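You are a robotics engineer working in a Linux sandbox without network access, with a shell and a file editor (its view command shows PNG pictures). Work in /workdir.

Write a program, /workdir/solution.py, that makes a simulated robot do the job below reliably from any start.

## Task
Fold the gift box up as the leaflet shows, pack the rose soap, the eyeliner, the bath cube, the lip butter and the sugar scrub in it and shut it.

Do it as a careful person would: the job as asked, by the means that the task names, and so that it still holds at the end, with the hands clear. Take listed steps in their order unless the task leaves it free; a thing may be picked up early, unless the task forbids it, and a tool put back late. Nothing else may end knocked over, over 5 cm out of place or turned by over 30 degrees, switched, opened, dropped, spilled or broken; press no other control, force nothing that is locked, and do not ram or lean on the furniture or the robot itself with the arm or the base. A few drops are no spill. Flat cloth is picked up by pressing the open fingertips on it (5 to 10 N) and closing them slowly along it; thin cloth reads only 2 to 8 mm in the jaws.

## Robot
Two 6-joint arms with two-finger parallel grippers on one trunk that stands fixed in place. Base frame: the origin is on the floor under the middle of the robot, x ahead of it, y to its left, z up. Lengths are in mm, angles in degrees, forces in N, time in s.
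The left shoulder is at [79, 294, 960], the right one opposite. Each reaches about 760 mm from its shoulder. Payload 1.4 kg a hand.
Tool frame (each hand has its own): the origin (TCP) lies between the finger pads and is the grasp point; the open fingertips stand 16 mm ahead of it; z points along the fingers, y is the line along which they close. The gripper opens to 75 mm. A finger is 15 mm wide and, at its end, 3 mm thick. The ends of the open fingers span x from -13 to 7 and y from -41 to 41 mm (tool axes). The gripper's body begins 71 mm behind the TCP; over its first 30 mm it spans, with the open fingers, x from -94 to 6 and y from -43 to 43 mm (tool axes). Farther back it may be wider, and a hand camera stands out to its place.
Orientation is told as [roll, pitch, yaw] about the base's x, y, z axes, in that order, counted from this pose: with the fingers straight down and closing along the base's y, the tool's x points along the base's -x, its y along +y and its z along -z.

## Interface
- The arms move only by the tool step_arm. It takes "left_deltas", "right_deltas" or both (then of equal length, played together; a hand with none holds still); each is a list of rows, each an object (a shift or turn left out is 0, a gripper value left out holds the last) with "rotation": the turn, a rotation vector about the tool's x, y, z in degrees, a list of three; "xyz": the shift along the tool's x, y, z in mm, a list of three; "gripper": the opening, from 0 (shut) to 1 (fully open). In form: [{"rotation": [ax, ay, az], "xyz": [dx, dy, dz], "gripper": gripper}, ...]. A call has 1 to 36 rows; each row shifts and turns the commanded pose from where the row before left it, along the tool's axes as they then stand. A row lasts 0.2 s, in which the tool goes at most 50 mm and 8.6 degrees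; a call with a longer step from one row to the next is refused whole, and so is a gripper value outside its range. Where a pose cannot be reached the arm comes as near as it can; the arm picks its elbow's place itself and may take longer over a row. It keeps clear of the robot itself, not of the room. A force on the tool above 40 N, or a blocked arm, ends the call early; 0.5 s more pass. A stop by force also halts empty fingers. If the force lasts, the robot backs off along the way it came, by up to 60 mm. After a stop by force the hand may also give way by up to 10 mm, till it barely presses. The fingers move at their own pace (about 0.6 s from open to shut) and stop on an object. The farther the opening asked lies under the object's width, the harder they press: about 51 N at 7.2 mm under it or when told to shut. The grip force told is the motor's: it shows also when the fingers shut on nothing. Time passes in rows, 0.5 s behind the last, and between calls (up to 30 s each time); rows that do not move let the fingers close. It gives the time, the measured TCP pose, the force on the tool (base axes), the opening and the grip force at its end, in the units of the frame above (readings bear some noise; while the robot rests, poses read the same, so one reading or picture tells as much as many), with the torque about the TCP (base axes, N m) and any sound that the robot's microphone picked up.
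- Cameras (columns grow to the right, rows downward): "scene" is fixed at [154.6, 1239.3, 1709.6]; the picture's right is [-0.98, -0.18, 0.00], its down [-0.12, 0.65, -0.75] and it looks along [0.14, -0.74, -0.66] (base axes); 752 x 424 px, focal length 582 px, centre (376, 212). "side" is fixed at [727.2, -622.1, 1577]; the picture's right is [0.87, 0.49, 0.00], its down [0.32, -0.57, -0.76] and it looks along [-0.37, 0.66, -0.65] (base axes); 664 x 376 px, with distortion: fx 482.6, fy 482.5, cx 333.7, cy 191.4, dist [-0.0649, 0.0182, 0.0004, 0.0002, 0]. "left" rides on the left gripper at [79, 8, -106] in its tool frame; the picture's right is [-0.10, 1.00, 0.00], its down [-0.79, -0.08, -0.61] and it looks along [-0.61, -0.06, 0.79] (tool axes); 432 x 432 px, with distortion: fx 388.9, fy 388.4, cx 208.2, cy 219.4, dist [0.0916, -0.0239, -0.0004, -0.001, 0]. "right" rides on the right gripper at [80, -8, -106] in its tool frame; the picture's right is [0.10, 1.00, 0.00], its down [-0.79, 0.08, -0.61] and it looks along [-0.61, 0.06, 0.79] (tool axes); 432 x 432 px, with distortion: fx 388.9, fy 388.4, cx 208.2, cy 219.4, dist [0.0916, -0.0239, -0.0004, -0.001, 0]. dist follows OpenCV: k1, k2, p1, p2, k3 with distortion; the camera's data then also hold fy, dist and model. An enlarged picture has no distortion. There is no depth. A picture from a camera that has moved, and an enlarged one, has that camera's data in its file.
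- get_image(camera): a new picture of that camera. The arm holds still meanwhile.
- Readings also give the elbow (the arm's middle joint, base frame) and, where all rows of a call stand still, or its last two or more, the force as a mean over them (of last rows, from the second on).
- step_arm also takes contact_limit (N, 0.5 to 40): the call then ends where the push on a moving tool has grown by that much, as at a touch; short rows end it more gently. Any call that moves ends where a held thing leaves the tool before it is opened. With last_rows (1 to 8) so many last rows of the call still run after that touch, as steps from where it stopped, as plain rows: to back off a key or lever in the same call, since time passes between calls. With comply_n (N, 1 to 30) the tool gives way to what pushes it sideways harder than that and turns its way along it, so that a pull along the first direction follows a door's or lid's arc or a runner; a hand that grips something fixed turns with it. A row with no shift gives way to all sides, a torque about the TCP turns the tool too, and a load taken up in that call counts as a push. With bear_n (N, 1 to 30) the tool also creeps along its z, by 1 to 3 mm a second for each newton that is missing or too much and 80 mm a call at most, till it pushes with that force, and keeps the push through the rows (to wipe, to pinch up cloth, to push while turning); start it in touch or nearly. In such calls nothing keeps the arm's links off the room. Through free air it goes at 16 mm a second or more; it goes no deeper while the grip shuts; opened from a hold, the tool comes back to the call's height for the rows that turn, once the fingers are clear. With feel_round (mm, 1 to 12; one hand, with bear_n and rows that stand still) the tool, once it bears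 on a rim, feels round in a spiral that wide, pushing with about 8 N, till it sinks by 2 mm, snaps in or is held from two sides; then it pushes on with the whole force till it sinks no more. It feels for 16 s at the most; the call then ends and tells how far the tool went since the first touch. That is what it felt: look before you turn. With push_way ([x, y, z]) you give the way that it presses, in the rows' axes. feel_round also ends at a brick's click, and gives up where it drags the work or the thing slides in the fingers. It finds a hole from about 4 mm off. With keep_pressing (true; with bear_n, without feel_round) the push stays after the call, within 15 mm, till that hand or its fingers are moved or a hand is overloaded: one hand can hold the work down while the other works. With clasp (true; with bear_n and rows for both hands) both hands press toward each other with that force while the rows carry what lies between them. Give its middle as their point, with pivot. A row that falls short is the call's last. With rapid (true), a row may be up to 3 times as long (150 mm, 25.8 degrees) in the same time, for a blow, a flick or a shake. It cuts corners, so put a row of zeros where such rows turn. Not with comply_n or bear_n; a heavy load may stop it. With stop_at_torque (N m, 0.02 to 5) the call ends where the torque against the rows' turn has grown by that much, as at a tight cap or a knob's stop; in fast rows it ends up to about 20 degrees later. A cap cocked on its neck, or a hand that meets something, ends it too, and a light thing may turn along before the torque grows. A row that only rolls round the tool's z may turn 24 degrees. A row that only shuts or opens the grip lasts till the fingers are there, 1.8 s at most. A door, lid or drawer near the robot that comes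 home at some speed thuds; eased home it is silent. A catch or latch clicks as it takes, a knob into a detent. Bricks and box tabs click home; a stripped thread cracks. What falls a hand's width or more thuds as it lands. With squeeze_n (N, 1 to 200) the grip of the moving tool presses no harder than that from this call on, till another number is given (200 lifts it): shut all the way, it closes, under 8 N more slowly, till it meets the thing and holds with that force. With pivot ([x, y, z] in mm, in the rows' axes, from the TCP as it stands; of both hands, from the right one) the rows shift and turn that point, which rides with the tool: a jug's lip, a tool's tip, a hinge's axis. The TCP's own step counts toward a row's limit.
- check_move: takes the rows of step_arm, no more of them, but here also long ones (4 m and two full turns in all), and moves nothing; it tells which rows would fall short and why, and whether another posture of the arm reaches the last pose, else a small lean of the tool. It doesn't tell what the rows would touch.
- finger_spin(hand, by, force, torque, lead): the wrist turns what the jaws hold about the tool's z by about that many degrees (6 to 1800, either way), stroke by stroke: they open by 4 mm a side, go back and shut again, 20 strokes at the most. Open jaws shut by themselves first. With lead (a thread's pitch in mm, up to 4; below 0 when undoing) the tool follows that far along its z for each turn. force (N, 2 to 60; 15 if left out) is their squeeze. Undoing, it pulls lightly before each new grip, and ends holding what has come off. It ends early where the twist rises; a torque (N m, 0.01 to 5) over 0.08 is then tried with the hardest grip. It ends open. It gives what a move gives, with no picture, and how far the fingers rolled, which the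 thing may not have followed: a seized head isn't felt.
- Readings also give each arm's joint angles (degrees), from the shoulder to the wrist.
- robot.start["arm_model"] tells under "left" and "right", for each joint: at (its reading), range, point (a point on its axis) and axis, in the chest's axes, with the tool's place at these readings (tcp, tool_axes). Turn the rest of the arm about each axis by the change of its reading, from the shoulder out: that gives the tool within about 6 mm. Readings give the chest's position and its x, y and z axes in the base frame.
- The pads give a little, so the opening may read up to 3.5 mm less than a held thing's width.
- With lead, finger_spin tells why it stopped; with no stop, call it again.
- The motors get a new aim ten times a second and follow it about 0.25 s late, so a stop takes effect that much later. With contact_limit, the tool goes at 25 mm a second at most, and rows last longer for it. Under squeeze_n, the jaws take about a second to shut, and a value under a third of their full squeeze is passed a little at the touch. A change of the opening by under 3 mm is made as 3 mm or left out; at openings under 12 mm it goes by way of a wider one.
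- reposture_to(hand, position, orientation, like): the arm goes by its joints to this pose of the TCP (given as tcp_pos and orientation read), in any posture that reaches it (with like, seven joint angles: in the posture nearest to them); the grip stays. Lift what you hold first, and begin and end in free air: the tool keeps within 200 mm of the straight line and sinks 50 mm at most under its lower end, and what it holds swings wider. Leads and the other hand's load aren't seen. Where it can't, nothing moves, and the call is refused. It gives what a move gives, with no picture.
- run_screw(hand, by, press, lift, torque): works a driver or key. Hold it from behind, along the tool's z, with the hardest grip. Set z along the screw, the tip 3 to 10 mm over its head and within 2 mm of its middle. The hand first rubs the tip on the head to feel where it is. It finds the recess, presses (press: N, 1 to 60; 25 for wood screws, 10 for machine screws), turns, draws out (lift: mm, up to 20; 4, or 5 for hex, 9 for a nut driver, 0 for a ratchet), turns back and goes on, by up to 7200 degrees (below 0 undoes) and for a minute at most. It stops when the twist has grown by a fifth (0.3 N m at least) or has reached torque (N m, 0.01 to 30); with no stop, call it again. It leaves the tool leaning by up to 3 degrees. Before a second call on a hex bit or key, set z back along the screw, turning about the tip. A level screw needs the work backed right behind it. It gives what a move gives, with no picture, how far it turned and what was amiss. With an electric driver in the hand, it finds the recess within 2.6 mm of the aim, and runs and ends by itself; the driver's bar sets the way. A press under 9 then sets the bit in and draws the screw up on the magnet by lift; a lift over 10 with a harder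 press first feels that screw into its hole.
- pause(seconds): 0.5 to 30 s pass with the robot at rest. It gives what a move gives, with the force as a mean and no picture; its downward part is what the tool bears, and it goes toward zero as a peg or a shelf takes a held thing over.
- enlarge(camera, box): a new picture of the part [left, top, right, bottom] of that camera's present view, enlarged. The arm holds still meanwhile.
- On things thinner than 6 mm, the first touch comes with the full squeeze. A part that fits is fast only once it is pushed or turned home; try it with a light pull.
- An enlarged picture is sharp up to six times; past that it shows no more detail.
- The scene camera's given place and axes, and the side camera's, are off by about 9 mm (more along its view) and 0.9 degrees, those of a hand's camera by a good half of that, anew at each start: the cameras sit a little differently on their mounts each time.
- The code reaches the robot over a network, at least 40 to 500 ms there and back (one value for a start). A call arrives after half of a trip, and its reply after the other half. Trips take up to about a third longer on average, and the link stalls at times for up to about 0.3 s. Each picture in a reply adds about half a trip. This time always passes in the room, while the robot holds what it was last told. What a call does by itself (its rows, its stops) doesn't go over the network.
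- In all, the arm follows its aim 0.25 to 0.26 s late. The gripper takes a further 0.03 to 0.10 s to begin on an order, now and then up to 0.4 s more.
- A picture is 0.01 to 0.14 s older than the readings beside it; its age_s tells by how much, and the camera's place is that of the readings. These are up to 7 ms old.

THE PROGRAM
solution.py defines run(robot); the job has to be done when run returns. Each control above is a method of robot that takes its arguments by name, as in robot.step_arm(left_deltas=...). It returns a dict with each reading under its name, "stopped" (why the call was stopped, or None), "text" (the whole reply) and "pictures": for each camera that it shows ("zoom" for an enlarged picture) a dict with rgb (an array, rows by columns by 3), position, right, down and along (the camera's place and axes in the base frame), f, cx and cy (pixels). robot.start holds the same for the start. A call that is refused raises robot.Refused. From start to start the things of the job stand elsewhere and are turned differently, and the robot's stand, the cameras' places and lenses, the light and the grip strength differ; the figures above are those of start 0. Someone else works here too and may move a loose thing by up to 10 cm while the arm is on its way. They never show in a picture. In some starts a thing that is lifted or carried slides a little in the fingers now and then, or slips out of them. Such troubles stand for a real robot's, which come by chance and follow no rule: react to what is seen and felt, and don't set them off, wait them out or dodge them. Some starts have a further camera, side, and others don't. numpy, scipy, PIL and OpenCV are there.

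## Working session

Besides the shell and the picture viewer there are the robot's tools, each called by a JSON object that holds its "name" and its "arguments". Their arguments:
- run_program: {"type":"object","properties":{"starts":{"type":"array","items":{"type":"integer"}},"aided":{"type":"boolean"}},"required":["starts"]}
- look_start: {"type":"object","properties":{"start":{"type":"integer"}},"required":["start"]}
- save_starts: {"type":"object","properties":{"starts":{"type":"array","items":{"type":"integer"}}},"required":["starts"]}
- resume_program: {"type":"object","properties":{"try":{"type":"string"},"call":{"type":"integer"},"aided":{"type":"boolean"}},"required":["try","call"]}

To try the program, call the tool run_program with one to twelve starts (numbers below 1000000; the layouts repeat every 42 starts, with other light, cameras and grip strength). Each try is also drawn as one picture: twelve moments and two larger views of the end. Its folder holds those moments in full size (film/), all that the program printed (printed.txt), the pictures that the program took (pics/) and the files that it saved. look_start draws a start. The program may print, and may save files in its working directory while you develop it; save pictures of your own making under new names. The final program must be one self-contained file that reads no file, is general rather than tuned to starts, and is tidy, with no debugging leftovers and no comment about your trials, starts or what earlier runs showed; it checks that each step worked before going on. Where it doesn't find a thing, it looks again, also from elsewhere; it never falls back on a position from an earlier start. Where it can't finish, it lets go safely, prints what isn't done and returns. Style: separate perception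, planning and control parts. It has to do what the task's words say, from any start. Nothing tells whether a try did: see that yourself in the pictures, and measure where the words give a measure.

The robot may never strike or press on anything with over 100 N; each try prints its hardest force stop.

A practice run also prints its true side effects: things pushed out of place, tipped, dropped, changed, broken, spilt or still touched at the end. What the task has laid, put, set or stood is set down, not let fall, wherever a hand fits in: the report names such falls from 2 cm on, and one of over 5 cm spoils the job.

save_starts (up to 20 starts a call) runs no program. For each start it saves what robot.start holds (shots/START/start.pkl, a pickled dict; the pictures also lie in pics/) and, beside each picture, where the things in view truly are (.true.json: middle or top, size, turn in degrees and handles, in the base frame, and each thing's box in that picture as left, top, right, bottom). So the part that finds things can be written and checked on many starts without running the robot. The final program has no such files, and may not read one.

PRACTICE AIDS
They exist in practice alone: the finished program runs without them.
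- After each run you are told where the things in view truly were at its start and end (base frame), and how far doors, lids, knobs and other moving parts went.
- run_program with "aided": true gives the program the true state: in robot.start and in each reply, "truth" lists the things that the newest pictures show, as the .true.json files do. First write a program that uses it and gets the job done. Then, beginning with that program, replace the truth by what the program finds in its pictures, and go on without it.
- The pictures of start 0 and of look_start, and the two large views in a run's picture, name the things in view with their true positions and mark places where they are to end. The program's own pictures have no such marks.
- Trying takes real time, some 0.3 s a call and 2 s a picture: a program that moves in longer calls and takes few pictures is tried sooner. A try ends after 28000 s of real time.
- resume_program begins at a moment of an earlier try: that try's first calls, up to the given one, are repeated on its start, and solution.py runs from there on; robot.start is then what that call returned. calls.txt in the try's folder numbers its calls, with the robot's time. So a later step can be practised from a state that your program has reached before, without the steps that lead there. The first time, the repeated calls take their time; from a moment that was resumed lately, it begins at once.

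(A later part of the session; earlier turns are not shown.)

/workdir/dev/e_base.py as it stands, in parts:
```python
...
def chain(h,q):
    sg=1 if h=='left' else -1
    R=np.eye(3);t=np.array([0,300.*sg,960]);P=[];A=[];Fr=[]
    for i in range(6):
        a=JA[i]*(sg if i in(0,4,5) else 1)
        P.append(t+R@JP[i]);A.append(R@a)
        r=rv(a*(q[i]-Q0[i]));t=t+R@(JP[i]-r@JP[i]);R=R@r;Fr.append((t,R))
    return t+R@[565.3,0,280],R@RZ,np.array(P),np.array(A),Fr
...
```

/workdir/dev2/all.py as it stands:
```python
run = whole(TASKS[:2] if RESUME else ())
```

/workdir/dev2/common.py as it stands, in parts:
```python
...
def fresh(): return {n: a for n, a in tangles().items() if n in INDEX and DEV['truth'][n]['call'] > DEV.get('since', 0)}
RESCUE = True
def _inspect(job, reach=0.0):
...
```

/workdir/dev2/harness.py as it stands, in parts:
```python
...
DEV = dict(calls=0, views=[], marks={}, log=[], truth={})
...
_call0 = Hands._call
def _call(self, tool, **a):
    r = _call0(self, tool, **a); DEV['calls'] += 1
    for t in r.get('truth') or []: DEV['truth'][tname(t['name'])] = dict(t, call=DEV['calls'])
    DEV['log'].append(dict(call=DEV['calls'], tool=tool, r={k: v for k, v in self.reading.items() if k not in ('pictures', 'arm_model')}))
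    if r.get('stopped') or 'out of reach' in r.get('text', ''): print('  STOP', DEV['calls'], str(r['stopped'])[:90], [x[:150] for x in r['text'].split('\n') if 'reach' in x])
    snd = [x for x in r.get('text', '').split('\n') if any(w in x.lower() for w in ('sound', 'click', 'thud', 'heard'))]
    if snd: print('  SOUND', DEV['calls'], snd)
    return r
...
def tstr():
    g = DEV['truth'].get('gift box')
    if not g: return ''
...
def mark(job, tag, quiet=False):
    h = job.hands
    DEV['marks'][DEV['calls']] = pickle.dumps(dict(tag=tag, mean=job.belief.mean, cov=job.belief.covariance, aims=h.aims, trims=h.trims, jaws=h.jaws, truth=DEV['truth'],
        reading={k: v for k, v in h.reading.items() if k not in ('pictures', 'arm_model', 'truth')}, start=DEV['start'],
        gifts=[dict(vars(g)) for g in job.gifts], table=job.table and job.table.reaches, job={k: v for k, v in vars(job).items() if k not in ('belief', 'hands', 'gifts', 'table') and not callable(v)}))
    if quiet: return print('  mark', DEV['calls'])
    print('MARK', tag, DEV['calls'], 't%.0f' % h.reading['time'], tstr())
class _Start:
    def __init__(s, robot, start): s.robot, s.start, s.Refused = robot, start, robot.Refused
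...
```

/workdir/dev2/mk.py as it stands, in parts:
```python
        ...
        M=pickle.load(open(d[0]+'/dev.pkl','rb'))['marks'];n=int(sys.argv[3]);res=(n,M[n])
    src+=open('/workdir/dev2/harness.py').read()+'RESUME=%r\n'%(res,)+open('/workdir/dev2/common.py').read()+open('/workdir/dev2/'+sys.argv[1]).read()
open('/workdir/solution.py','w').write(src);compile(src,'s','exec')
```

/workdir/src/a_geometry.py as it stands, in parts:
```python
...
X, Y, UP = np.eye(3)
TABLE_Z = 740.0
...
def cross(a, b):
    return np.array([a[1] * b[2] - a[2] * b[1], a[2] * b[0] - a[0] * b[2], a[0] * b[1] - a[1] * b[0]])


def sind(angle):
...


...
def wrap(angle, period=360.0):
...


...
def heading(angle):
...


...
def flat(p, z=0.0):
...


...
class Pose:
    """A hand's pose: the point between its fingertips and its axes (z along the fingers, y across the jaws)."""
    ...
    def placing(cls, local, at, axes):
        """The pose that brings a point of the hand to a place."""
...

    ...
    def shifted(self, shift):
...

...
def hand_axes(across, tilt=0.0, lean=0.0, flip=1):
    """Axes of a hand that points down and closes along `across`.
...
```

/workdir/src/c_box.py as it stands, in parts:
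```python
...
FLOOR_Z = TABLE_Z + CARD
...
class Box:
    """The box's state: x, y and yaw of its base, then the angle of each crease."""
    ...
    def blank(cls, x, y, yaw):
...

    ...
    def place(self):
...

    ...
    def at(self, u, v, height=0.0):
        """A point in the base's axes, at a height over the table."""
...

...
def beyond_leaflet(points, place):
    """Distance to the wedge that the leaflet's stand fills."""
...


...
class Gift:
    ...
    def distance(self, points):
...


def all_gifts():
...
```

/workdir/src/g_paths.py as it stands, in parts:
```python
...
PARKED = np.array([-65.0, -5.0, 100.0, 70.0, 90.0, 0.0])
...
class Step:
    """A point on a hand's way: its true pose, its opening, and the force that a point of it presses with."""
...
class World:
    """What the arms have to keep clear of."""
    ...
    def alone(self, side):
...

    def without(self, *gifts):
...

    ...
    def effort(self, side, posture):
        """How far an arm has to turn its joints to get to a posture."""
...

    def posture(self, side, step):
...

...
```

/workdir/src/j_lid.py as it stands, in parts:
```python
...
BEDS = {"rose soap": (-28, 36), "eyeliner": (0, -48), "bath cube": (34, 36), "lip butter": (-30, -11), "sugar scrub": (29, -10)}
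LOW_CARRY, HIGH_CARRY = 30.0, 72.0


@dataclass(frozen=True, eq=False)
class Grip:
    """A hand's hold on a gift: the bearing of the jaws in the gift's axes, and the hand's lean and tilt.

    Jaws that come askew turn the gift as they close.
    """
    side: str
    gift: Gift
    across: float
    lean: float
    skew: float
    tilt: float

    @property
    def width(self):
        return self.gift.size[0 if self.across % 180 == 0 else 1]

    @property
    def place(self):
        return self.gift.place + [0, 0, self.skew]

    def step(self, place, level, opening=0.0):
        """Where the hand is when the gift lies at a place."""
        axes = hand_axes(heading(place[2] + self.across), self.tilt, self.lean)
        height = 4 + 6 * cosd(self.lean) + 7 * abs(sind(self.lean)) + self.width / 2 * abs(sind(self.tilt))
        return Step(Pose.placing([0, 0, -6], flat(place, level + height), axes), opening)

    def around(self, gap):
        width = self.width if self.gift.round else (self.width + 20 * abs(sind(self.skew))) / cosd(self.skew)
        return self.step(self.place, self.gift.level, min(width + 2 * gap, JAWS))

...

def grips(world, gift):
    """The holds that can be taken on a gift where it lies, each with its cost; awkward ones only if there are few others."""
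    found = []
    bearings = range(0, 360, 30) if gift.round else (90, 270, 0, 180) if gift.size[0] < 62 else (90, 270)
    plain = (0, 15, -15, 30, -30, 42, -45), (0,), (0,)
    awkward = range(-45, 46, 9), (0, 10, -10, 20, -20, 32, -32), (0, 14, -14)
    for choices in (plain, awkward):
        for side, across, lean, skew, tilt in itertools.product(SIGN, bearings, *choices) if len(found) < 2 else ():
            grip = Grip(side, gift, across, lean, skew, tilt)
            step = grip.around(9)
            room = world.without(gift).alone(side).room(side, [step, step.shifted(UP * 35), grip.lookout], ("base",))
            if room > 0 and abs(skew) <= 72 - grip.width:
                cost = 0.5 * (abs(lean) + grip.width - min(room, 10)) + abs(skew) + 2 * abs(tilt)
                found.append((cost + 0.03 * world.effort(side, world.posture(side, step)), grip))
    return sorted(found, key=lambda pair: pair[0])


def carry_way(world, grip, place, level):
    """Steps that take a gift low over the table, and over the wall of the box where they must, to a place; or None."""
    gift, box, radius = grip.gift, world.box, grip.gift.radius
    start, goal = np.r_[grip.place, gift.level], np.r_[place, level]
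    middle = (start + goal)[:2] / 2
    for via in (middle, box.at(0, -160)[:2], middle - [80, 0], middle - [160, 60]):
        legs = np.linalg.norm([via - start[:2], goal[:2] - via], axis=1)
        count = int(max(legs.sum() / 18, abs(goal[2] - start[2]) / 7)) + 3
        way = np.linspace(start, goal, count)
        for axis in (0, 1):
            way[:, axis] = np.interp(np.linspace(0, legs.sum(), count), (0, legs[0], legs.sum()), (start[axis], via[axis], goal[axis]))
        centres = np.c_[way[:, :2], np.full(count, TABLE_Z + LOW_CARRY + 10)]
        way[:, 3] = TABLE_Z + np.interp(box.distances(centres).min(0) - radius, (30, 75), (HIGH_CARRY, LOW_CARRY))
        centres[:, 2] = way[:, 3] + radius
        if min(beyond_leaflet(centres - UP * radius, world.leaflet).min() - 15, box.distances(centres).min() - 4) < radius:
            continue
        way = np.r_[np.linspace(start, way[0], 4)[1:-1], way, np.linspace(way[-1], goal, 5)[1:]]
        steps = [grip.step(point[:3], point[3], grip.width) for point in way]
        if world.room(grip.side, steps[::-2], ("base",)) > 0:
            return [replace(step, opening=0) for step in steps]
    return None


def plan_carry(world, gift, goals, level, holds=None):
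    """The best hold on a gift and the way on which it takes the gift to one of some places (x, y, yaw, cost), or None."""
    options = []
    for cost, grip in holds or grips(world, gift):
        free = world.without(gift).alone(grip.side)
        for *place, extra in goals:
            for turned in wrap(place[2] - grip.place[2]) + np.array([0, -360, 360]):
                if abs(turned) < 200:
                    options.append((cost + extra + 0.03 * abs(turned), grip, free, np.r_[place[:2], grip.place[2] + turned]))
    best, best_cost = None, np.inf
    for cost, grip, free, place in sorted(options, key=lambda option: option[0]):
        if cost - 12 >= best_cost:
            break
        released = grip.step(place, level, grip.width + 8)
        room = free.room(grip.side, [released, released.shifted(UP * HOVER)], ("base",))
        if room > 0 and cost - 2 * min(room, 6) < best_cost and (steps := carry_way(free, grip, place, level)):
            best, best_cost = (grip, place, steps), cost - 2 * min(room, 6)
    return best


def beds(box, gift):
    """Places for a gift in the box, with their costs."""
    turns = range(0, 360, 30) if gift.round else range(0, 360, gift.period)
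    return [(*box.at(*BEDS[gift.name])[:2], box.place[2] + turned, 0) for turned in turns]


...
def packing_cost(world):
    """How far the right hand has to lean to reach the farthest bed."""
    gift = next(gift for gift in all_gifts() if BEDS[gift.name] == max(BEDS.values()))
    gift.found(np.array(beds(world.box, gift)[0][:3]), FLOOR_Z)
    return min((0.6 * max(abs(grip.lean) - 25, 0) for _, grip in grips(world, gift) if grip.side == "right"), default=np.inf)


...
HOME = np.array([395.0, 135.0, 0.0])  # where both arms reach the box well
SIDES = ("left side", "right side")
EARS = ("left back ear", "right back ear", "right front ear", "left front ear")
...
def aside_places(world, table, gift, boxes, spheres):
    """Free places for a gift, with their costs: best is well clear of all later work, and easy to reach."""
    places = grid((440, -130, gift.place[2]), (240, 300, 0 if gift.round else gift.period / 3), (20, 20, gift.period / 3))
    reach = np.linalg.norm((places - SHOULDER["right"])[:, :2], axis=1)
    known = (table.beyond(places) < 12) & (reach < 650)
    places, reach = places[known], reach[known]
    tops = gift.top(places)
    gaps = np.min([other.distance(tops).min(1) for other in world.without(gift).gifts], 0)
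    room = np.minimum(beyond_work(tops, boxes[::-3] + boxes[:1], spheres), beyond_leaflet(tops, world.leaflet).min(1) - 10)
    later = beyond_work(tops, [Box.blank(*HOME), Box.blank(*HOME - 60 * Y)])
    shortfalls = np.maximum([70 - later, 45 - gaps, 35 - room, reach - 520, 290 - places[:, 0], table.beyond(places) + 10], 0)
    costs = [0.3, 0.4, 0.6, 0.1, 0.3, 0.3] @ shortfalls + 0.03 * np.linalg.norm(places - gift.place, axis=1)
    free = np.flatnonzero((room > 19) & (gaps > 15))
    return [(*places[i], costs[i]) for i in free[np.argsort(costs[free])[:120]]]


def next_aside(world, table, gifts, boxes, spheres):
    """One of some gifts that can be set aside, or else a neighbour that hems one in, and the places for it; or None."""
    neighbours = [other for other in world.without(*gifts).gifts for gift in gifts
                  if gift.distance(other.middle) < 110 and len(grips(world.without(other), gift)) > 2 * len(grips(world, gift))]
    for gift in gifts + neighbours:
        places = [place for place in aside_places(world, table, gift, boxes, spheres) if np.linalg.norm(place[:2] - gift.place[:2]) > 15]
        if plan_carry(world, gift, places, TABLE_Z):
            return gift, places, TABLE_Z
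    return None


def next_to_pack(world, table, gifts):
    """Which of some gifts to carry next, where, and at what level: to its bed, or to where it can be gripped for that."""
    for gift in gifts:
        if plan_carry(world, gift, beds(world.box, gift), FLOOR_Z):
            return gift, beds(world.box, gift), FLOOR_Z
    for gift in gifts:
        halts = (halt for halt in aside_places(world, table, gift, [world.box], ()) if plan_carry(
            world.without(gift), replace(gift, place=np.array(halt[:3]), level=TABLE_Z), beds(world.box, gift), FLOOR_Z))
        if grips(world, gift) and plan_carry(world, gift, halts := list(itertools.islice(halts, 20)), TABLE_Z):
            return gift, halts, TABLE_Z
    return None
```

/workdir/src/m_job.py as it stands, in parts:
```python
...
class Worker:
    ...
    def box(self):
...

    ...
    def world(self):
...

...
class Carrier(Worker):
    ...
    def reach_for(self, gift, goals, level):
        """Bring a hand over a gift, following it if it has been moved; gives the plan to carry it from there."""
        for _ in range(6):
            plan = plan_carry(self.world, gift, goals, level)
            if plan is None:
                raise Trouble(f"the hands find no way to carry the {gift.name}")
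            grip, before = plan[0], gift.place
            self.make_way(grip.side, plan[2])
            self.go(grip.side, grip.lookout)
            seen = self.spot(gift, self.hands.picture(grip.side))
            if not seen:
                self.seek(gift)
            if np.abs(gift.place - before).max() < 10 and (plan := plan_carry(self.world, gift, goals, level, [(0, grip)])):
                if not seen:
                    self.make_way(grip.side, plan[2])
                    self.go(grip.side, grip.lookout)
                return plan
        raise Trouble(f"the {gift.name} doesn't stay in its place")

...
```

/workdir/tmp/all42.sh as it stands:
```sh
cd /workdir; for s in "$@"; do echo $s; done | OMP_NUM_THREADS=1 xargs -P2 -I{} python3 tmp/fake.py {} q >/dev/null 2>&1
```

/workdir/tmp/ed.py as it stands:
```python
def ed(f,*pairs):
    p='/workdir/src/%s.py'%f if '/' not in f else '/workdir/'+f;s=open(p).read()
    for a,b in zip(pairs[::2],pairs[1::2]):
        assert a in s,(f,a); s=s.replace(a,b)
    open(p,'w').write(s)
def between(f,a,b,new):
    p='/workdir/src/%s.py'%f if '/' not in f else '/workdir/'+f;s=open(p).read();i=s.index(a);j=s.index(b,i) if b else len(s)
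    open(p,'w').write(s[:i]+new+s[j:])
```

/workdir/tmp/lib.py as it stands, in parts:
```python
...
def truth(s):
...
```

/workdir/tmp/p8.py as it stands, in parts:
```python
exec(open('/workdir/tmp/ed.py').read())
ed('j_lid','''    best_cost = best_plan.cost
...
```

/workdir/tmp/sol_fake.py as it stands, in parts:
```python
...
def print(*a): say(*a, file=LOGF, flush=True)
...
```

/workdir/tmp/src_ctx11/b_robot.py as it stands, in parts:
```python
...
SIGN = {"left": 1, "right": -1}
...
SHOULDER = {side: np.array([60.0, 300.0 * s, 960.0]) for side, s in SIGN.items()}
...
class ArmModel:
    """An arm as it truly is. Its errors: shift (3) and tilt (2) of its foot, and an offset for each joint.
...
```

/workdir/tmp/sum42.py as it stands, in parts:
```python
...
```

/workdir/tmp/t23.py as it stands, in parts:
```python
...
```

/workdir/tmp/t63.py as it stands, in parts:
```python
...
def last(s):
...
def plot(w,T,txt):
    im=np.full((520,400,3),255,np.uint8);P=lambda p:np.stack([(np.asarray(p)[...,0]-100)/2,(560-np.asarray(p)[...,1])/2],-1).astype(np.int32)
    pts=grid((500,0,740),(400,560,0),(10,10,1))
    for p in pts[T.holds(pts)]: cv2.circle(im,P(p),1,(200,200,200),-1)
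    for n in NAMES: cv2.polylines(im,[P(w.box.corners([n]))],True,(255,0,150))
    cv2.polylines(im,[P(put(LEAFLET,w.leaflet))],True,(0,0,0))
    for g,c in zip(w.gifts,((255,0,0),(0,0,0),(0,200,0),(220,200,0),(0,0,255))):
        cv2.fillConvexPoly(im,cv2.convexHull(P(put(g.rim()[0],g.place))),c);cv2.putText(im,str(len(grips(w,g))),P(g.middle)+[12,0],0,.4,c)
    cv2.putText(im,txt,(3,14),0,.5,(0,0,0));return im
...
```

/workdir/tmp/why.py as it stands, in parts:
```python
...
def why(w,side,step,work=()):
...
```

```bash
cd /workdir && sed -i 's/pts\[T.holds(pts)\]/pts[T.beyond(pts)<12]/' tmp/t63.py && wc -l tmp/t11.out && python3 - <<'E'
import re
for l in open('/workdir/tmp/t11.out'):
    b=[list(map(float,x.split())) for x in re.findall(r'\[([^]]*)\]',l)]
    if max(map(abs,b[1]))>20 or float(l.split()[-2])<.55: print(l.strip())
E
cat > tmp/t65.py <<'E'
exec(open('/workdir/tmp/lib.py').read())
LF={int(l.split()[0]):np.array(list(map(float,re.findall(r'\[([^]]*)\]',l)[-1].split()))) for l in open('/workdir/tmp/t11.out')}
for s in range(42):
    T=truth(s);w=World(Box.blank(400,2000,0),LF[s],[],{h:ArmModel(h,np.zeros(17)) for h in SIGN},{h:PARKED for h in SIGN},{h:75 for h in SIGN},{h:0 for h in SIGN})
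    for g in all_gifts():
        if g.name not in T: print(s,'no',g.name);continue
        t=T[g.name];p=np.array([*t['centre'][:2],t['yaw']]);d=[np.linalg.norm((p-SHOULDER[h])[:2]) for h in SIGN]
        if min(d)>590 or p[0]<225 or beyond_leaflet(flat(p,750),LF[s])<70:
            n=[]
            for dx in(0,10,20,30): g.place=p+X*dx*np.sign(p[0]-300);n.append(len(grips(w,g)))
            print(s,g.name,p,np.array(d),'leaf %d'%beyond_leaflet(flat(p,750),LF[s]),n)
E
OMP_NUM_THREADS=1 python3 tmp/t65.py
```

```text
46 tmp/t11.out
20 0.35 [ -6.3 -20.1  -0.3] 0.90 left 0.95 [-9.5 -8.7 -0.2] [ 0.1 -0.1  0.7] leaf [677.  121.   22.5] 0.54 0.7
23 0.48 [-28.6  -2.2   0.9] 0.94 left 1.00 [-23.7  -0.5   0.7] [0.4 0.4 3.7] leaf [719.  67.  13.] 0.60 0.7
1 eyeliner [ 664.  -37. -127.] [691.7 658.8] leaf 112 [11, 9, 6, 1]
2 eyeliner [699. -93. 166.] [750.2 671.7] leaf 100 [8, 3, 0, 0]
3 rose soap [ 217. -102.  -18.] [431.6 252.7] leaf 248 [65, 30, 19, 5]
10 sugar scrub [610.  -1. -58.] [627. 626.] leaf 133 [6, 6, 5, 3]
11 lip butter [ 204. -142.   40.] [464.9 213.8] leaf 182 [176, 75, 28, 5]
11 sugar scrub [ 206. -226.   46.] [545.9 163.7] leaf 159 [3, 61, 16, 5]
14 lip butter [ 641.  -64. -122.] [685.6 627.1] leaf 105 [3, 3, 2, 2]
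15 sugar scrub [632. -24. -46.] [657.4 635.1] leaf 57 [4, 2, 2, 38]
16 bath cube [605. -62. -58.] [654.3 594.7] leaf 84 [2, 2, 2, 58]
18 rose soap [ 220. -183.   49.] [508.8 198.2] leaf 298 [3, 3, 34, 12]
23 sugar scrub [ 656. -242.  -57.] [805.6 598.8] leaf 118 [7, 4, 3, 3]
25 lip butter [653. -27. 146.] [677.2 652.8] leaf 137 [86, 53, 31, 15]
26 rose soap [666. -19. 120.] [684.8 668. ] leaf 86 [10, 5, 1, 0]
30 lip butter [ 204. -273.  162.] [590.8 146.5] leaf 323 [156, 62, 21, 4]
32 bath cube [ 501. -107. -150.] [600.1 481.4] leaf 53 [5, 2, 2, 20]
33 rose soap [697.  54. 131.] [682.9 728.8] leaf 105 [3, 0, 0, 0]
33 eyeliner [ 639. -104. -115.] [706.  611.3] leaf 202 [35, 29, 18, 15]
34 bath cube [ 648.  -96. -142.] [708.9 622.4] leaf 224 [47, 39, 33, 22]
35 rose soap [218.  30. 101.] [312.8 365.9] leaf 352 [99, 41, 16, 4]
36 bath cube [696. -87. 168.] [744.5 670.7] leaf 115 [10, 4, 0, 0]
37 eyeliner [ 630. -138.  176.] [718.8 592.6] leaf 160 [2, 2, 42, 37]
37 sugar scrub [613. -78.  70.] [669.8 595.9] leaf 103 [6, 6, 5, 3]
38 sugar scrub [ 686. -267.   19.] [844.6 626.9] leaf 95 [2, 2, 2, 2]
```

```bash
cd /workdir && cat > tmp/p9.py <<'E'
exec(open('/workdir/tmp/ed.py').read())
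ed('j_lid','''    Jaws that come askew turn the gift as they close.
''','''    Jaws that come askew turn the gift as they close. A gift at the end of the arm's reach is taken by its `near_end`.
''','''    tilt: float

    @property
    def width(self):
        return self.gift.size[0 if self.across % 180 == 0 else 1]
''','''    tilt: float
    near_end: bool

    @property
    def width(self):
        return self.gift.size[0 if self.across % 180 == 0 else 1]

    @property
    def offset(self):
        return self.near_end * (4 if self.gift.round else (sum(self.gift.size[:2]) - self.width) * 0.4)
''','''        axes = hand_axes(heading(place[2] + self.across), self.tilt, self.lean)
''','''        across = heading(place[2] + self.across)
''','''        return Step(Pose.placing([0, 0, -6], flat(place, level + height), axes), opening)
''','''        point = flat(place, level + height) + np.sign(self.lean) * self.offset * cross(UP, across)
        return Step(Pose.placing([0, 0, -6], point, hand_axes(across, self.tilt, self.lean)), opening)
''','''-45), (0,), (0,)
''','''-45), (0,), (0,), (False,)
''','''(0, 14, -14)
    for choices in (plain, awkward):
        for side, across, lean, skew, tilt in itertools.product(SIGN, bearings, *choices) if len(found) < 2 else ():
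            grip = Grip(side, gift, across, lean, skew, tilt)
''','''(0, 14, -14), (False,)
    remote = (36, 42, 46, -36, -42, -46), *awkward[1:3], (True,)
    for choices in (plain, awkward, remote):
        for side, across, lean, skew, tilt, near_end in itertools.product(SIGN, bearings, *choices) if len(found) < 3 else ():
            grip = Grip(side, gift, across, lean, skew, tilt, near_end)
''','''+ abs(skew) + 2 * abs(tilt)''','''+ abs(skew) + 2 * abs(tilt) + grip.offset / 2''')
E
python3 tmp/p9.py; sed -i 's/for dx in(0,10,20,30)/for dx in(0,10,20,30,40,50)/; s/min(d)>590 or p\[0\]<225 or beyond_leaflet(flat(p,750),LF\[s\])<70/min(d)>620/' tmp/t65.py; OMP_NUM_THREADS=1 python3 tmp/t65.py
```

```text
1 eyeliner [ 664.  -37. -127.] [691.7 658.8] leaf 112 [11, 9, 6, 19, 15, 7]
2 eyeliner [699. -93. 166.] [750.2 671.7] leaf 100 [8, 3, 17, 9, 6, 0]
10 sugar scrub [610.  -1. -58.] [627. 626.] leaf 133 [6, 6, 5, 3, 63, 46]
14 lip butter [ 641.  -64. -122.] [685.6 627.1] leaf 105 [3, 3, 78, 54, 41, 30]
15 sugar scrub [632. -24. -46.] [657.4 635.1] leaf 57 [4, 94, 62, 38, 22, 10]
25 lip butter [653. -27. 146.] [677.2 652.8] leaf 137 [86, 53, 31, 15, 12, 0]
26 rose soap [666. -19. 120.] [684.8 668. ] leaf 86 [10, 5, 17, 7, 1, 0]
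33 rose soap [697.  54. 131.] [682.9 728.8] leaf 105 [3, 14, 6, 2, 0, 0]
34 bath cube [ 648.  -96. -142.] [708.9 622.4] leaf 224 [47, 39, 33, 22, 16, 11]
36 bath cube [696. -87. 168.] [744.5 670.7] leaf 115 [10, 4, 11, 4, 0, 0]
38 sugar scrub [ 686. -267.   19.] [844.6 626.9] leaf 95 [85, 67, 48, 29, 21, 13]
```

```bash
cd /workdir && sed -i 's/^RESCUE = True/RESCUE = False/' dev2/common.py && python3 - <<'E'
exec(open('/workdir/tmp/ed.py').read())
ed('dev2/harness.py',"    r = _call0(self, tool, **a); DEV['calls'] += 1\n","    if self.reading['time'] > 3200: raise RuntimeError('dev time limit')\n    r = _call0(self, tool, **a); DEV['calls'] += 1\n",
"'t%.0f' % h.reading['time'], tstr())\nclass","'t%.0f' % h.reading['time'], 'wall%.0f cpu%.0f' % (time.time() - T0, time.process_time()), tstr())\nT0 = time.time()\nclass")
E
python3 dev2/mk.py all.py; df -h /workdir | tail -1; du -sh runs; free -g | head -2; timeout 400 bash tmp/all42.sh 33 4; python3 tmp/sum42.py 33 4
```

```text
/dev/vda        252G  3.9G   78G   5% /
1.6G	runs
               total        used        free      shared  buff/cache   available
Mem:               3           0           3           0           0           3
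33 | c P435,90,-10 | c | | P435,0,20 | ccc L !se soap can't be laid in the box
4 | | | | | L ccc !th cube can't be laid in the box
```

```bash
cd /workdir && grep "CARRY\|SLIDE" tmp/log4.txt; cat > tmp/t66.py <<'E'
__name__='x';exec(open('/workdir/tmp/t63.py').read());exec('def why'+open('/workdir/tmp/why.py').read().split('def why')[1])
for s in map(int,sys.argv[1:]):
    w,T=last(s)
    for g in w.gifts:
        if g.level>TABLE_Z: continue
        G=grips(w,g);A=aside_places(w,T,g,[w.box],());print(s,g.name,g.place,len(G),len(A),w.box.place)
        print([(x.side[0],x.across,x.lean,x.skew,x.tilt,x.near_end) for c,x in G[:12]])
        for c,x in G[:2]:
            for b in beds(w.box,g): print('  bed',why(w.without(g).alone(x.side),x.side,x.step(np.array(b[:3]),FLOOR_Z,x.width+8),('base',))[0])
        print(' aside ok',[tuple(map(int,a)) for a in A[::6] if G and plan_carry(w,g,[a],TABLE_Z,G)], [tuple(map(int,a)) for a in A[:20:4]])
E
python3 tmp/t66.py 33 4; python3 tmp/t63.py 33 4
```

```text
CARRY 343 rose soap left 90 15 [ 353 -156  -37] [356 155   9]
CARRY 358 eyeliner right 270 15 [ 438 -299 -119] [ 396   77 -170]
CARRY 372 lip butter right 120 15 [ 598 -220  -14] [361 108  69]
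CARRY 386 sugar scrub right 90 30 [ 306 -226   90] [419 119  99]
33 rose soap [711.5  55.6 131. ] 9 120 [435.   0.  20.]
[('l', 270, 46, 20, 0, True), ('l', 270, 46, 0, 14, True), ('l', 270, 46, 32, 0, True), ('l', 270, 46, 10, 14, True), ('l', 270, 42, 10, 14, True), ('l', 270, 46, -10, 14, True), ('l', 270, 46, 20, 14, True), ('l', 270, 46, 32, -14, True), ('l', 270, 46, 32, 14, True)]
  bed {'joint': -60, 'tuck': -33, 'left wing': 0}
  bed {'left side': -7, 'left back ear': 0}
  bed {'joint': -74, 'right back ear': -5}
  bed {'left side': -7}
 aside ok [(640, -50, 131, 14), (560, 110, 131, 38)] [(620, -90, 71, 13), (640, -90, 191, 14), (640, -70, 191, 15), (640, -50, 71, 15), (640, -30, 191, 15)]
4 bath cube [ 499.3 -204.5    8. ] 15 120 [389.3 124.5   9. ]
[('r', 0, 0, 0, 0, False), ('r', 90, 0, 0, 0, False), ('r', 180, 0, 0, 0, False), ('r', 0, -15, 0, 0, False), ('r', 180, 15, 0, 0, False), ('r', 90, 15, 0, 0, False), ('r', 0, 15, 0, 0, False), ('r', 180, -15, 0, 0, False), ('r', 0, -30, 0, 0, False), ('r', 180, 30, 0, 0, False), ('r', 90, 30, 0, 0, False), ('r', 0, 30, 0, 0, False)]
  bed {'joint': -33}
  bed {'joint': -64}
  bed {'joint': -63}
  bed {'joint': -36}
  bed {'joint': -64}
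  bed {'joint': -63}
  bed {'joint': -36}
  bed {'joint': -33}
 aside ok [(500, -230, 8, 0), (480, -230, 38, 1), (480, -250, 8, 1), (460, -230, 38, 1), (520, -250, -22, 1), (560, -190, 8, 1), (560, -210, -22, 2), (560, -190, -22, 2), (560, -230, 38, 2), (520, -270, -22, 2), (560, -250, 38, 2), (540, -210, 38, 2), (420, -230, 38, 2), (560, -270, 38, 2), (400, -230, 8, 3), (580, -230, -22, 3), (420, -270, -22, 3), (580, -210, -22, 3), (400, -250, 38, 3), (480, -210, 38, 3)] [(500, -230, 8, 0), (500, -230, 38, 1), (520, -230, -22, 1), (480, -250, 8, 1), (500, -250, -22, 1)]
```

View /workdir/tmp/m.png

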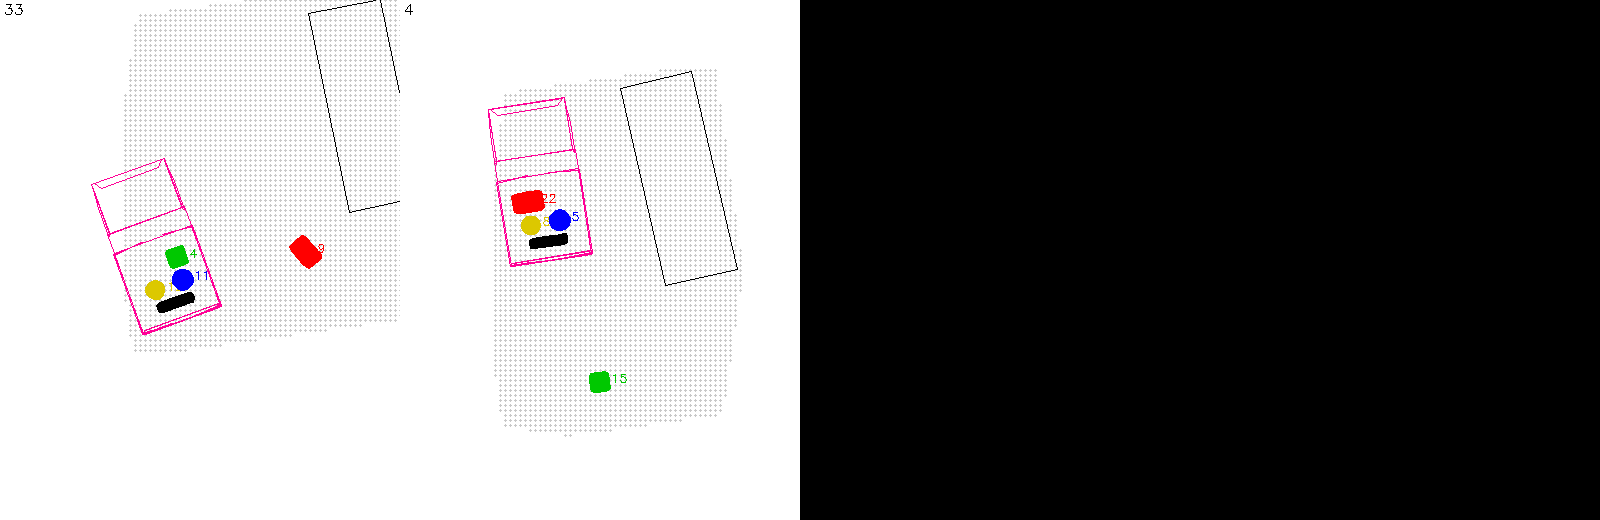

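```bash
cd /workdir && cat > tmp/p10.py <<'E'
exec(open('/workdir/tmp/ed.py').read())
between('j_lid','def grips(','def carry_way(','''def grips(world, gift, kind=PLAIN):
    """The holds of a kind that can be taken on a gift where it lies, each with its cost."""
    found = []
    bearings = range(0, 360, 30) if gift.round else (90, 270, 0, 180) if gift.size[0] < 62 else (90, 270)
    for side, *choice in itertools.product(SIGN, bearings, *kind):
        grip = Grip(side, gift, *choice)
        if abs(grip.skew) > (10 if gift.round else 72 - grip.width):
            continue
        step = grip.around(9)
        room = world.without(gift).alone(side).room(side, [step, step.shifted(UP * 35), grip.lookout], ("base",))
        if room > 0:
            cost = 0.5 * (abs(grip.lean) + grip.width + grip.offset - min(room, 10)) + abs(grip.skew) + 2 * abs(grip.tilt)
            found.append((cost + 0.03 * world.effort(side, world.posture(side, step)), grip))
    return sorted(found, key=lambda pair: pair[0])


''')
ed('j_lid','''LOW_CARRY, HIGH_CARRY = 30.0, 72.0
''','''LOW_CARRY, HIGH_CARRY = 30.0, 72.0
# Kinds of holds: their leans, skews and tilts, and whether they take the near end.
PLAIN = (0, 15, -15, 30, -30, 42, -45), (0,), (0,), (False,)
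AWKWARD = range(-45, 46, 9), (0, 10, -10, 20, -20, 32, -32), (0, 14, -14), (False,)
REMOTE = (36, 42, 46, -36, -42, -46), *AWKWARD[1:3], (True,)
''','''def plan_carry(world, gift, goals, level, holds=None):
    """The best hold on a gift and the way on which it takes the gift to one of some places (x, y, yaw, cost), or None."""
    options = []
    for cost, grip in holds or grips(world, gift):
        free = world.without(gift).alone(grip.side)
''','''def best_carry(world, holds, goals, level):
    """The best of some holds and the way on which it takes its gift to one of some places (x, y, yaw, cost), or None."""
    options = []
    for cost, grip in holds:
        free = world.without(grip.gift).alone(grip.side)
''','''key=lambda option: option[0]):
        if cost - 12''','''key=lambda option: option[0])[::len(options) // 15000 + 1]:
        if cost - 12''','''def beds(''','''def plan_carry(world, gift, goals, level, kinds=(PLAIN, AWKWARD, REMOTE)):
    """The hold on a gift, the place it goes to and the steps that take it there; or None."""
    return next(filter(None, (best_carry(world, grips(world, gift, kind), goals, level) for kind in kinds)), None)


def beds(''','''    gift.found(np.array(beds(world.box, gift)[0][:3]), FLOOR_Z)
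    return min((0.6 * max(abs(grip.lean) - 25, 0) for _, grip in grips(world, gift) if grip.side == "right"), default=np.inf)
''','''    gift.found(np.array(beds(world.box, gift)[0][:3]) + [6, 6, 0], FLOOR_Z)
    holds = grips(world, gift, ((24, 33, 42, -24, -33, -42), (0, 30, -30), *PLAIN[2:]))
    return min((0.8 * (abs(grip.lean) - 24) for _, grip in holds if grip.side == "right"), default=np.inf)
''','''    turns = range(0, 360, 30) if gift.round else range(0, 360, gift.period)
    return [(*box.at(*BEDS[gift.name])[:2], box.place[2] + turned, 0) for turned in turns]
''','''    skews = {turned: 0 if gift.round else abs(wrap(turned, gift.period)) for turned in range(0, 360, 15)}
    return [(*box.at(*BEDS[gift.name])[:2], box.place[2] + turned, 0.4 * skew)
            for turned, skew in skews.items() if (gift.size[0] - gift.size[1]) * sind(skew) < 11]
''','''    free = np.flatnonzero((room > 19) & (gaps > 15))
    return [(*places[i], costs[i]) for i in free[np.argsort(costs[free])[:120]]]
''','''    free = [(*places[i], costs[i]) for i in np.argsort(costs) if room[i] > 19 and gaps[i] > 15]
    return free[:60] + free[60::len(free) // 100 + 1]
''','''                  if gift.distance(other.middle) < 110 and len(grips(world.without(other), gift)) > 2 * len(grips(world, gift))]''',
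'''                  if gift.distance(other.middle) < 110 and len(grips(world.without(other), gift)) > 2 * len(grips(world, gift))]''')
between('j_lid','''    for gift in gifts:
        halts =''',None,'''    for gift, kind in itertools.product(gifts, (PLAIN, AWKWARD, REMOTE)):
        holds = grips(world, gift, kind)[:30]
        halts = (halt for halt in aside_places(world, table, gift, [world.box], ()) if best_carry(world, holds, [halt], TABLE_Z)
                 and plan_carry(world.without(gift), replace(gift, place=np.array(halt[:3])), beds(world.box, gift), FLOOR_Z, [PLAIN]))
        if gift.level == TABLE_Z and (halts := list(itertools.islice(halts, 10))):
            return gift, halts, TABLE_Z
    return None
''')
ed('m_job','plan_carry(self.world, gift, goals, level, [(0, grip)])','best_carry(self.world, [(0, grip)], goals, level)')
E
python3 tmp/p10.py; cat > tmp/t66.py <<'E'
__name__='x';exec(open('/workdir/tmp/t63.py').read())
import time
for s in map(int,sys.argv[1:]):
    w,T=last(s);print(packing_cost(w))
    while 1:
        t=time.time();e=next_to_pack(w,T,[g for g in w.gifts if g.level==TABLE_Z])
        if not e: break
        x,p,st=plan_carry(w,*e);print(s,e[0].name,len(e[1]),(x.side[0],x.across,x.lean,x.skew,x.tilt,x.near_end),p,time.time()-t);e[0].place,e[0].level=p,e[2]
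E
python3 tmp/t66.py 33 4
```

```text
inf
inf
4 bath cube 24 ('r', 180, 30, 0, 0, False) [417.3 165.4 -36. ] 0.19054102897644043
```

```bash
cd /workdir && cat > tmp/p11.py <<'E'
exec(open('/workdir/tmp/ed.py').read())
between('j_lid','''def next_to_pack''',None,'''def halts(world, table, gift):
    """Places from which a gift can be taken to its bed; failing those, places where it is easier to reach."""
    places = aside_places(world, table, gift, [world.box], ())
    yield [place for place in places[::2] if plan_carry(
        world.without(gift), replace(gift, place=np.array(place[:3])), beds(world.box, gift), FLOOR_Z, [PLAIN])]
    distances = np.linalg.norm([place[:2] - HANDY for place in [gift.place] + places], axis=1)
    yield [(*place[:3], distance / 2) for place, distance in zip(places, distances[1:]) if distance < distances[0] - 30]


def next_to_pack(world, table, gifts):
    """Which of some gifts to carry next, where, and at what level: to its bed, or to where it can be gripped for that."""
    errands = itertools.chain(((gift, beds(world.box, gift), FLOOR_Z) for gift in gifts),
                              ((gift, places, TABLE_Z) for gift in gifts if gift.level == TABLE_Z for places in halts(world, table, gift)))
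    return next((errand for errand in errands if plan_carry(world, *errand)), None)
''')
ed('j_lid','SIDES = ("left side"','HANDY = np.array([420.0, -150.0])  # where the right arm can take any hold on a gift\nSIDES = ("left side"')
E
python3 tmp/p11.py; python3 tmp/t66.py 33
```

```text
inf
33 rose soap 101 ('l', 270, 46, 20, 0, True) [640. -30. 131.] 2.7711288928985596
33 rose soap 10 ('r', 0, 42, 0, 14, True) [396.4  24.3 185. ] 1.2145230770111084
```

{"name": "run_program", "arguments": {"starts": [42,44,54,55,56,68,75,77,43,79,53,65], "aided": true}}

```text
start 42: the program ran to its end; ended at 1726 s after 741 calls; force stops 0; side effects: none; picture: runs/050_start42/film.png
truly, at the start (base frame, mm): gift box middle [437.0, 259.0, 741.0], turned -14.0 degrees; rose soap middle [262.0, -38.0, 750.0], turned 44.0 degrees; gift box inside top [438.0, 261.0, 743.0], turned -14.0 degrees; eyeliner middle [421.0, -31.0, 749.0], turned -74.0 degrees; bath cube middle [500.0, 22.0, 750.0], turned 36.0 degrees; lip butter middle [373.0, -143.0, 749.0], turned -49.0 degrees; sugar scrub middle [253.0, -123.0, 750.0], turned 161.0 degrees; gift box left front ear middle [305.0, 176.0, 741.0], turned to -0.0 degrees (shut 90.0, open 0.0); gift box left side middle [332.0, 285.0, 741.0], turned to -0.0 degrees (shut 90.0, open 0.0); gift box front wall middle [410.0, 149.0, 741.0], turned to -0.0 degrees (shut 90.0, open 0.0); gift box wall top middle [402.0, 120.0, 741.0], turned to -0.0 degrees (shut 90.0, open 0.0); gift box inner wall middle [395.0, 92.0, 741.0], turned to -0.0 degrees (shut 90.0, open 0.0); gift box right front ear middle [515.0, 124.0, 741.0], turned to -0.0 degrees (shut 90.0, open 0.0); gift box left back ear middle [360.0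, 395.0, 741.0], turned to 0.0 degrees (shut 90.0, open 0.0); gift box right side middle [542.0, 233.0, 741.0], turned to -0.0 degrees (shut 90.0, open 0.0); gift box back wall middle [465.0, 369.0, 741.0], turned to -0.0 degrees (shut 90.0, open 0.0)
truly, at the end (base frame, mm): gift box middle [366.0, 88.0, 741.0], turned 10.0 degrees; rose soap middle [331.0, 121.0, 753.0], turned -171.0 degrees; gift box inside top [366.0, 90.0, 743.0], turned 10.0 degrees; eyeliner middle [373.0, 37.0, 752.0], turned -171.0 degrees; bath cube middle [384.0, 129.0, 753.0], turned 9.0 degrees; lip butter middle [335.0, 72.0, 753.0], turned -38.0 degrees; sugar scrub middle [394.0, 84.0, 753.0], turned -117.0 degrees
truly, parts that move: gift box left front ear turns from 90 (shut) to 0 (open) degrees: -0 at the start, -2.2 to 152.3 on the way, 89.6 at the end; gift box left side turns from 90 (shut) to 0 (open) degrees: -0 at the start, -0 to 135.4 on the way, 89.6 at the end; gift box front wall turns from 90 (shut) to 0 (open) degrees: -0 at the start, -2.8 to 90.9 on the way, 89.5 at the end; gift box wall top turns from 90 (shut) to 0 (open) degrees: -0 at the start, -4.8 to 90.2 on the way, 88.3 at the end; gift box inner wall turns from 90 (shut) to 0 (open) degrees: -0 at the start, -0 to 121.6 on the way, 90.9 at the end; gift box right front ear turns from 90 (shut) to 0 (open) degrees: -0 at the start, -14.6 to 154 on the way, 89.6 at the end; gift box left back ear turns from 90 (shut) to 0 (open) degrees: 0 at the start, -2.2 to 146.5 on the way, 84.7 at the end; gift box right side turns from 90 (shut) to 0 (open) degrees: -0 at the start, -0 to 143.2 on the way, 89.6 at the end

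start 44: the program ran to its end; ended at 1543 s after 762 calls; force stops 0; side effects: none; picture: runs/050_start44/film.png
truly, at the start (base frame, mm): gift box middle [458.0, 144.0, 741.0], turned -8.0 degrees; rose soap middle [572.0, -213.0, 750.0], turned -23.0 degrees; gift box inside top [458.0, 146.0, 743.0], turned -8.0 degrees; eyeliner middle [699.0, -93.0, 749.0], turned 166.0 degrees; bath cube middle [420.0, -161.0, 750.0], turned 0.0 degrees; lip butter middle [419.0, -230.0, 749.0], turned 19.0 degrees; sugar scrub middle [600.0, -114.0, 750.0], turned -34.0 degrees; gift box left front ear middle [334.0, 48.0, 741.0], turned to -0.0 degrees (shut 90.0, open 0.0); gift box left side middle [351.0, 160.0, 741.0], turned to -0.0 degrees (shut 90.0, open 0.0); gift box inner wall middle [432.0, -27.0, 741.0], turned to -0.0 degrees (shut 90.0, open 0.0); gift box wall top middle [437.0, 2.0, 741.0], turned to -0.0 degrees (shut 90.0, open 0.0); gift box front wall middle [441.0, 32.0, 741.0], turned to -0.0 degrees (shut 90.0, open 0.0); gift box left back ear middle [367.0, 271.0, 741.0], turned to 0.0 degrees (shut 90.0, open 0.0); gift box right front ear middle [548.0, 17.0, 741.0], turned to -0.0 degrees (shut 90.0, open 0.0); gift box back wall middle [474.0, 256.0, 741.0], turned to -0.0 degrees (shut 90.0, open 0.0); gift box right side middle [565.0, 128.0, 741.0], turned to -0.0 degrees (shut 90.0, open 0.0)
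truly, at the end (base frame, mm): gift box middle [438.0, -3.0, 741.0], turned 10.0 degrees; rose soap middle [403.0, 26.0, 753.0], turned 10.0 degrees; gift box inside top [438.0, -2.0, 743.0], turned 10.0 degrees; eyeliner middle [446.0, -51.0, 752.0], turned -170.0 degrees; bath cube middle [462.0, 38.0, 753.0], turned 10.0 degrees; lip butter middle [409.0, -21.0, 753.0], turned 30.0 degrees; sugar scrub middle [466.0, -8.0, 753.0], turned 5.0 degrees
truly, parts that move: gift box left front ear turns from 90 (shut) to 0 (open) degrees: -0 at the start, -4.4 to 152 on the way, 89.6 at the end; gift box left side turns from 90 (shut) to 0 (open) degrees: -0 at the start, -0 to 136.6 on the way, 89.6 at the end; gift box inner wall turns from 90 (shut) to 0 (open) degrees: -0 at the start, -0 to 121.2 on the way, 92.4 at the end; gift box wall top turns from 90 (shut) to 0 (open) degrees: -0 at the start, -0 to 88.7 on the way, 86.8 at the end; gift box front wall turns from 90 (shut) to 0 (open) degrees: -0 at the start, -0.1 to 90.6 on the way, 89.5 at the end; gift box left back ear turns from 90 (shut) to 0 (open) degrees: 0 at the start, -4.4 to 150 on the way, 85 at the end; gift box right front ear turns from 90 (shut) to 0 (open) degrees: -0 at the start, -21.3 to 158 on the way, 89.6 at the end; gift box back wall turns from 90 (shut) to 0 (open) degrees: -0 at the start, -0.8 to 87.7 on the way, 87.7 at the end

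start 54: the program ran to its end; ended at 1436 s after 710 calls; force stops 0; side effects: none; picture: runs/050_start54/film.png
truly, at the start (base frame, mm): gift box middle [389.0, 325.0, 741.0], turned -13.0 degrees; rose soap middle [325.0, 76.0, 750.0], turned -16.0 degrees; gift box inside top [389.0, 326.0, 743.0], turned -13.0 degrees; eyeliner middle [418.0, -15.0, 749.0], turned -83.0 degrees; bath cube middle [526.0, -25.0, 750.0], turned 76.0 degrees; lip butter middle [332.0, -76.0, 749.0], turned 85.0 degrees; sugar scrub middle [520.0, -106.0, 750.0], turned 136.0 degrees; gift box front wall middle [364.0, 214.0, 741.0], turned to -0.0 degrees (shut 90.0, open 0.0); gift box wall top middle [357.0, 185.0, 741.0], turned to -0.0 degrees (shut 90.0, open 0.0); gift box left front ear middle [259.0, 239.0, 741.0], turned to -0.0 degrees (shut 90.0, open 0.0); gift box inner wall middle [350.0, 156.0, 741.0], turned to -0.0 degrees (shut 90.0, open 0.0); gift box left side middle [283.0, 349.0, 741.0], turned to -0.0 degrees (shut 90.0, open 0.0); gift box right front ear middle [469.0, 191.0, 741.0], turned to -0.0 degrees (shut 90.0, open 0.0); gift box right side middle [494.0, 300.0, 741.0], turned to -0.0 degrees (shut 90.0, open 0.0); gift box back wall middle [414.0, 435.0, 741.0], turned to -0.0 degrees (shut 90.0, open 0.0); gift box left back ear middle [309.0, 458.0, 741.0], turned to 0.0 degrees (shut 90.0, open 0.0)
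truly, at the end (base frame, mm): gift box middle [378.0, 83.0, 741.0], turned 9.0 degrees; rose soap middle [343.0, 112.0, 753.0], turned 9.0 degrees; gift box inside top [378.0, 84.0, 743.0], turned 9.0 degrees; eyeliner middle [386.0, 36.0, 752.0], turned -171.0 degrees; bath cube middle [405.0, 125.0, 753.0], turned 9.0 degrees; sugar scrub middle [409.0, 78.0, 753.0], turned 145.0 degrees
truly, parts that move: gift box front wall turns from 90 (shut) to 0 (open) degrees: -0 at the start, -3.2 to 90.9 on the way, 89.5 at the end; gift box wall top turns from 90 (shut) to 0 (open) degrees: -0 at the start, -4.7 to 89.2 on the way, 84.7 at the end; gift box left front ear turns from 90 (shut) to 0 (open) degrees: -0 at the start, -7.3 to 160.8 on the way, 89.6 at the end; gift box inner wall turns from 90 (shut) to 0 (open) degrees: -0 at the start, -0 to 123 on the way, 94.5 at the end; gift box left side turns from 90 (shut) to 0 (open) degrees: -0 at the start, -0 to 139.7 on the way, 88.8 at the end; gift box right front ear turns from 90 (shut) to 0 (open) degrees: -0 at the start, -14.9 to 146.3 on the way, 89.6 at the end; gift box right side turns from 90 (shut) to 0 (open) degrees: -0 at the start, -0 to 143.3 on the way, 89.6 at the end; gift box back wall turns from 90 (shut) to 0 (open) degrees: -0 at the start, -0.5 to 90.5 on the way, 87.7 at the end

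start 55: the program ran to its end; ended at 1654 s after 701 calls; force stops 0; side effects: none; picture: runs/050_start55/film.png
truly, at the start (base frame, mm): gift box middle [414.0, 364.0, 741.0], turned -8.0 degrees; rose soap middle [482.0, -119.0, 750.0], turned -63.0 degrees; gift box inside top [415.0, 366.0, 743.0], turned -8.0 degrees; eyeliner middle [372.0, -62.0, 749.0], turned 158.0 degrees; bath cube middle [509.0, 78.0, 750.0], turned -153.0 degrees; lip butter middle [328.0, -130.0, 749.0], turned -117.0 degrees; sugar scrub middle [363.0, 64.0, 750.0], turned 112.0 degrees; gift box inner wall middle [389.0, 193.0, 741.0], turned to -0.0 degrees (shut 90.0, open 0.0); gift box wall top middle [394.0, 222.0, 741.0], turned to -0.0 degrees (shut 90.0, open 0.0); gift box front wall middle [398.0, 252.0, 741.0], turned to -0.0 degrees (shut 90.0, open 0.0); gift box left front ear middle [291.0, 268.0, 741.0], turned to -0.0 degrees (shut 90.0, open 0.0); gift box right front ear middle [505.0, 237.0, 741.0], turned to -0.0 degrees (shut 90.0, open 0.0); gift box left side middle [307.0, 380.0, 741.0], turned to -0.0 degrees (shut 90.0, open 0.0); gift box right side middle [521.0, 348.0, 741.0], turned to -0.0 degrees (shut 90.0, open 0.0); gift box back wall middle [431.0, 476.0, 741.0], turned to -0.0 degrees (shut 90.0, open 0.0); gift box left back ear middle [324.0, 491.0, 741.0], turned to 0.0 degrees (shut 90.0, open 0.0)
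truly, at the end (base frame, mm): gift box middle [375.0, 87.0, 741.0], turned 9.0 degrees; rose soap middle [339.0, 119.0, 753.0], turned 9.0 degrees; gift box inside top [374.0, 88.0, 743.0], turned 9.0 degrees; eyeliner middle [382.0, 39.0, 752.0], turned -172.0 degrees; bath cube middle [401.0, 129.0, 753.0], turned -171.0 degrees; lip butter middle [344.0, 73.0, 753.0], turned -48.0 degrees; sugar scrub middle [403.0, 82.0, 753.0], turned 90.0 degrees
truly, parts that move: gift box inner wall turns from 90 (shut) to 0 (open) degrees: -0 at the start, -0 to 125.5 on the way, 94.4 at the end; gift box wall top turns from 90 (shut) to 0 (open) degrees: -0 at the start, -0 to 89.4 on the way, 84.8 at the end; gift box front wall turns from 90 (shut) to 0 (open) degrees: -0 at the start, -0.1 to 90.6 on the way, 89.5 at the end; gift box left front ear turns from 90 (shut) to 0 (open) degrees: -0 at the start, -6.8 to 152.3 on the way, 89.6 at the end; gift box right front ear turns from 90 (shut) to 0 (open) degrees: -0 at the start, -13.6 to 156.8 on the way, 89.6 at the end; gift box left side turns from 90 (shut) to 0 (open) degrees: -0 at the start, -0 to 139.5 on the way, 89.6 at the end; gift box right side turns from 90 (shut) to 0 (open) degrees: -0 at the start, -0 to 142.8 on the way, 89.6 at the end; gift box back wall turns from 90 (shut) to 0 (open) degrees: -0 at the start, -0.2 to 88.4 on the way, 88.4 at the end

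start 56: the program ran to its end; ended at 1891 s after 865 calls; force stops 2, the hardest at 44 N; side effects: none; picture: runs/050_start56/film.png
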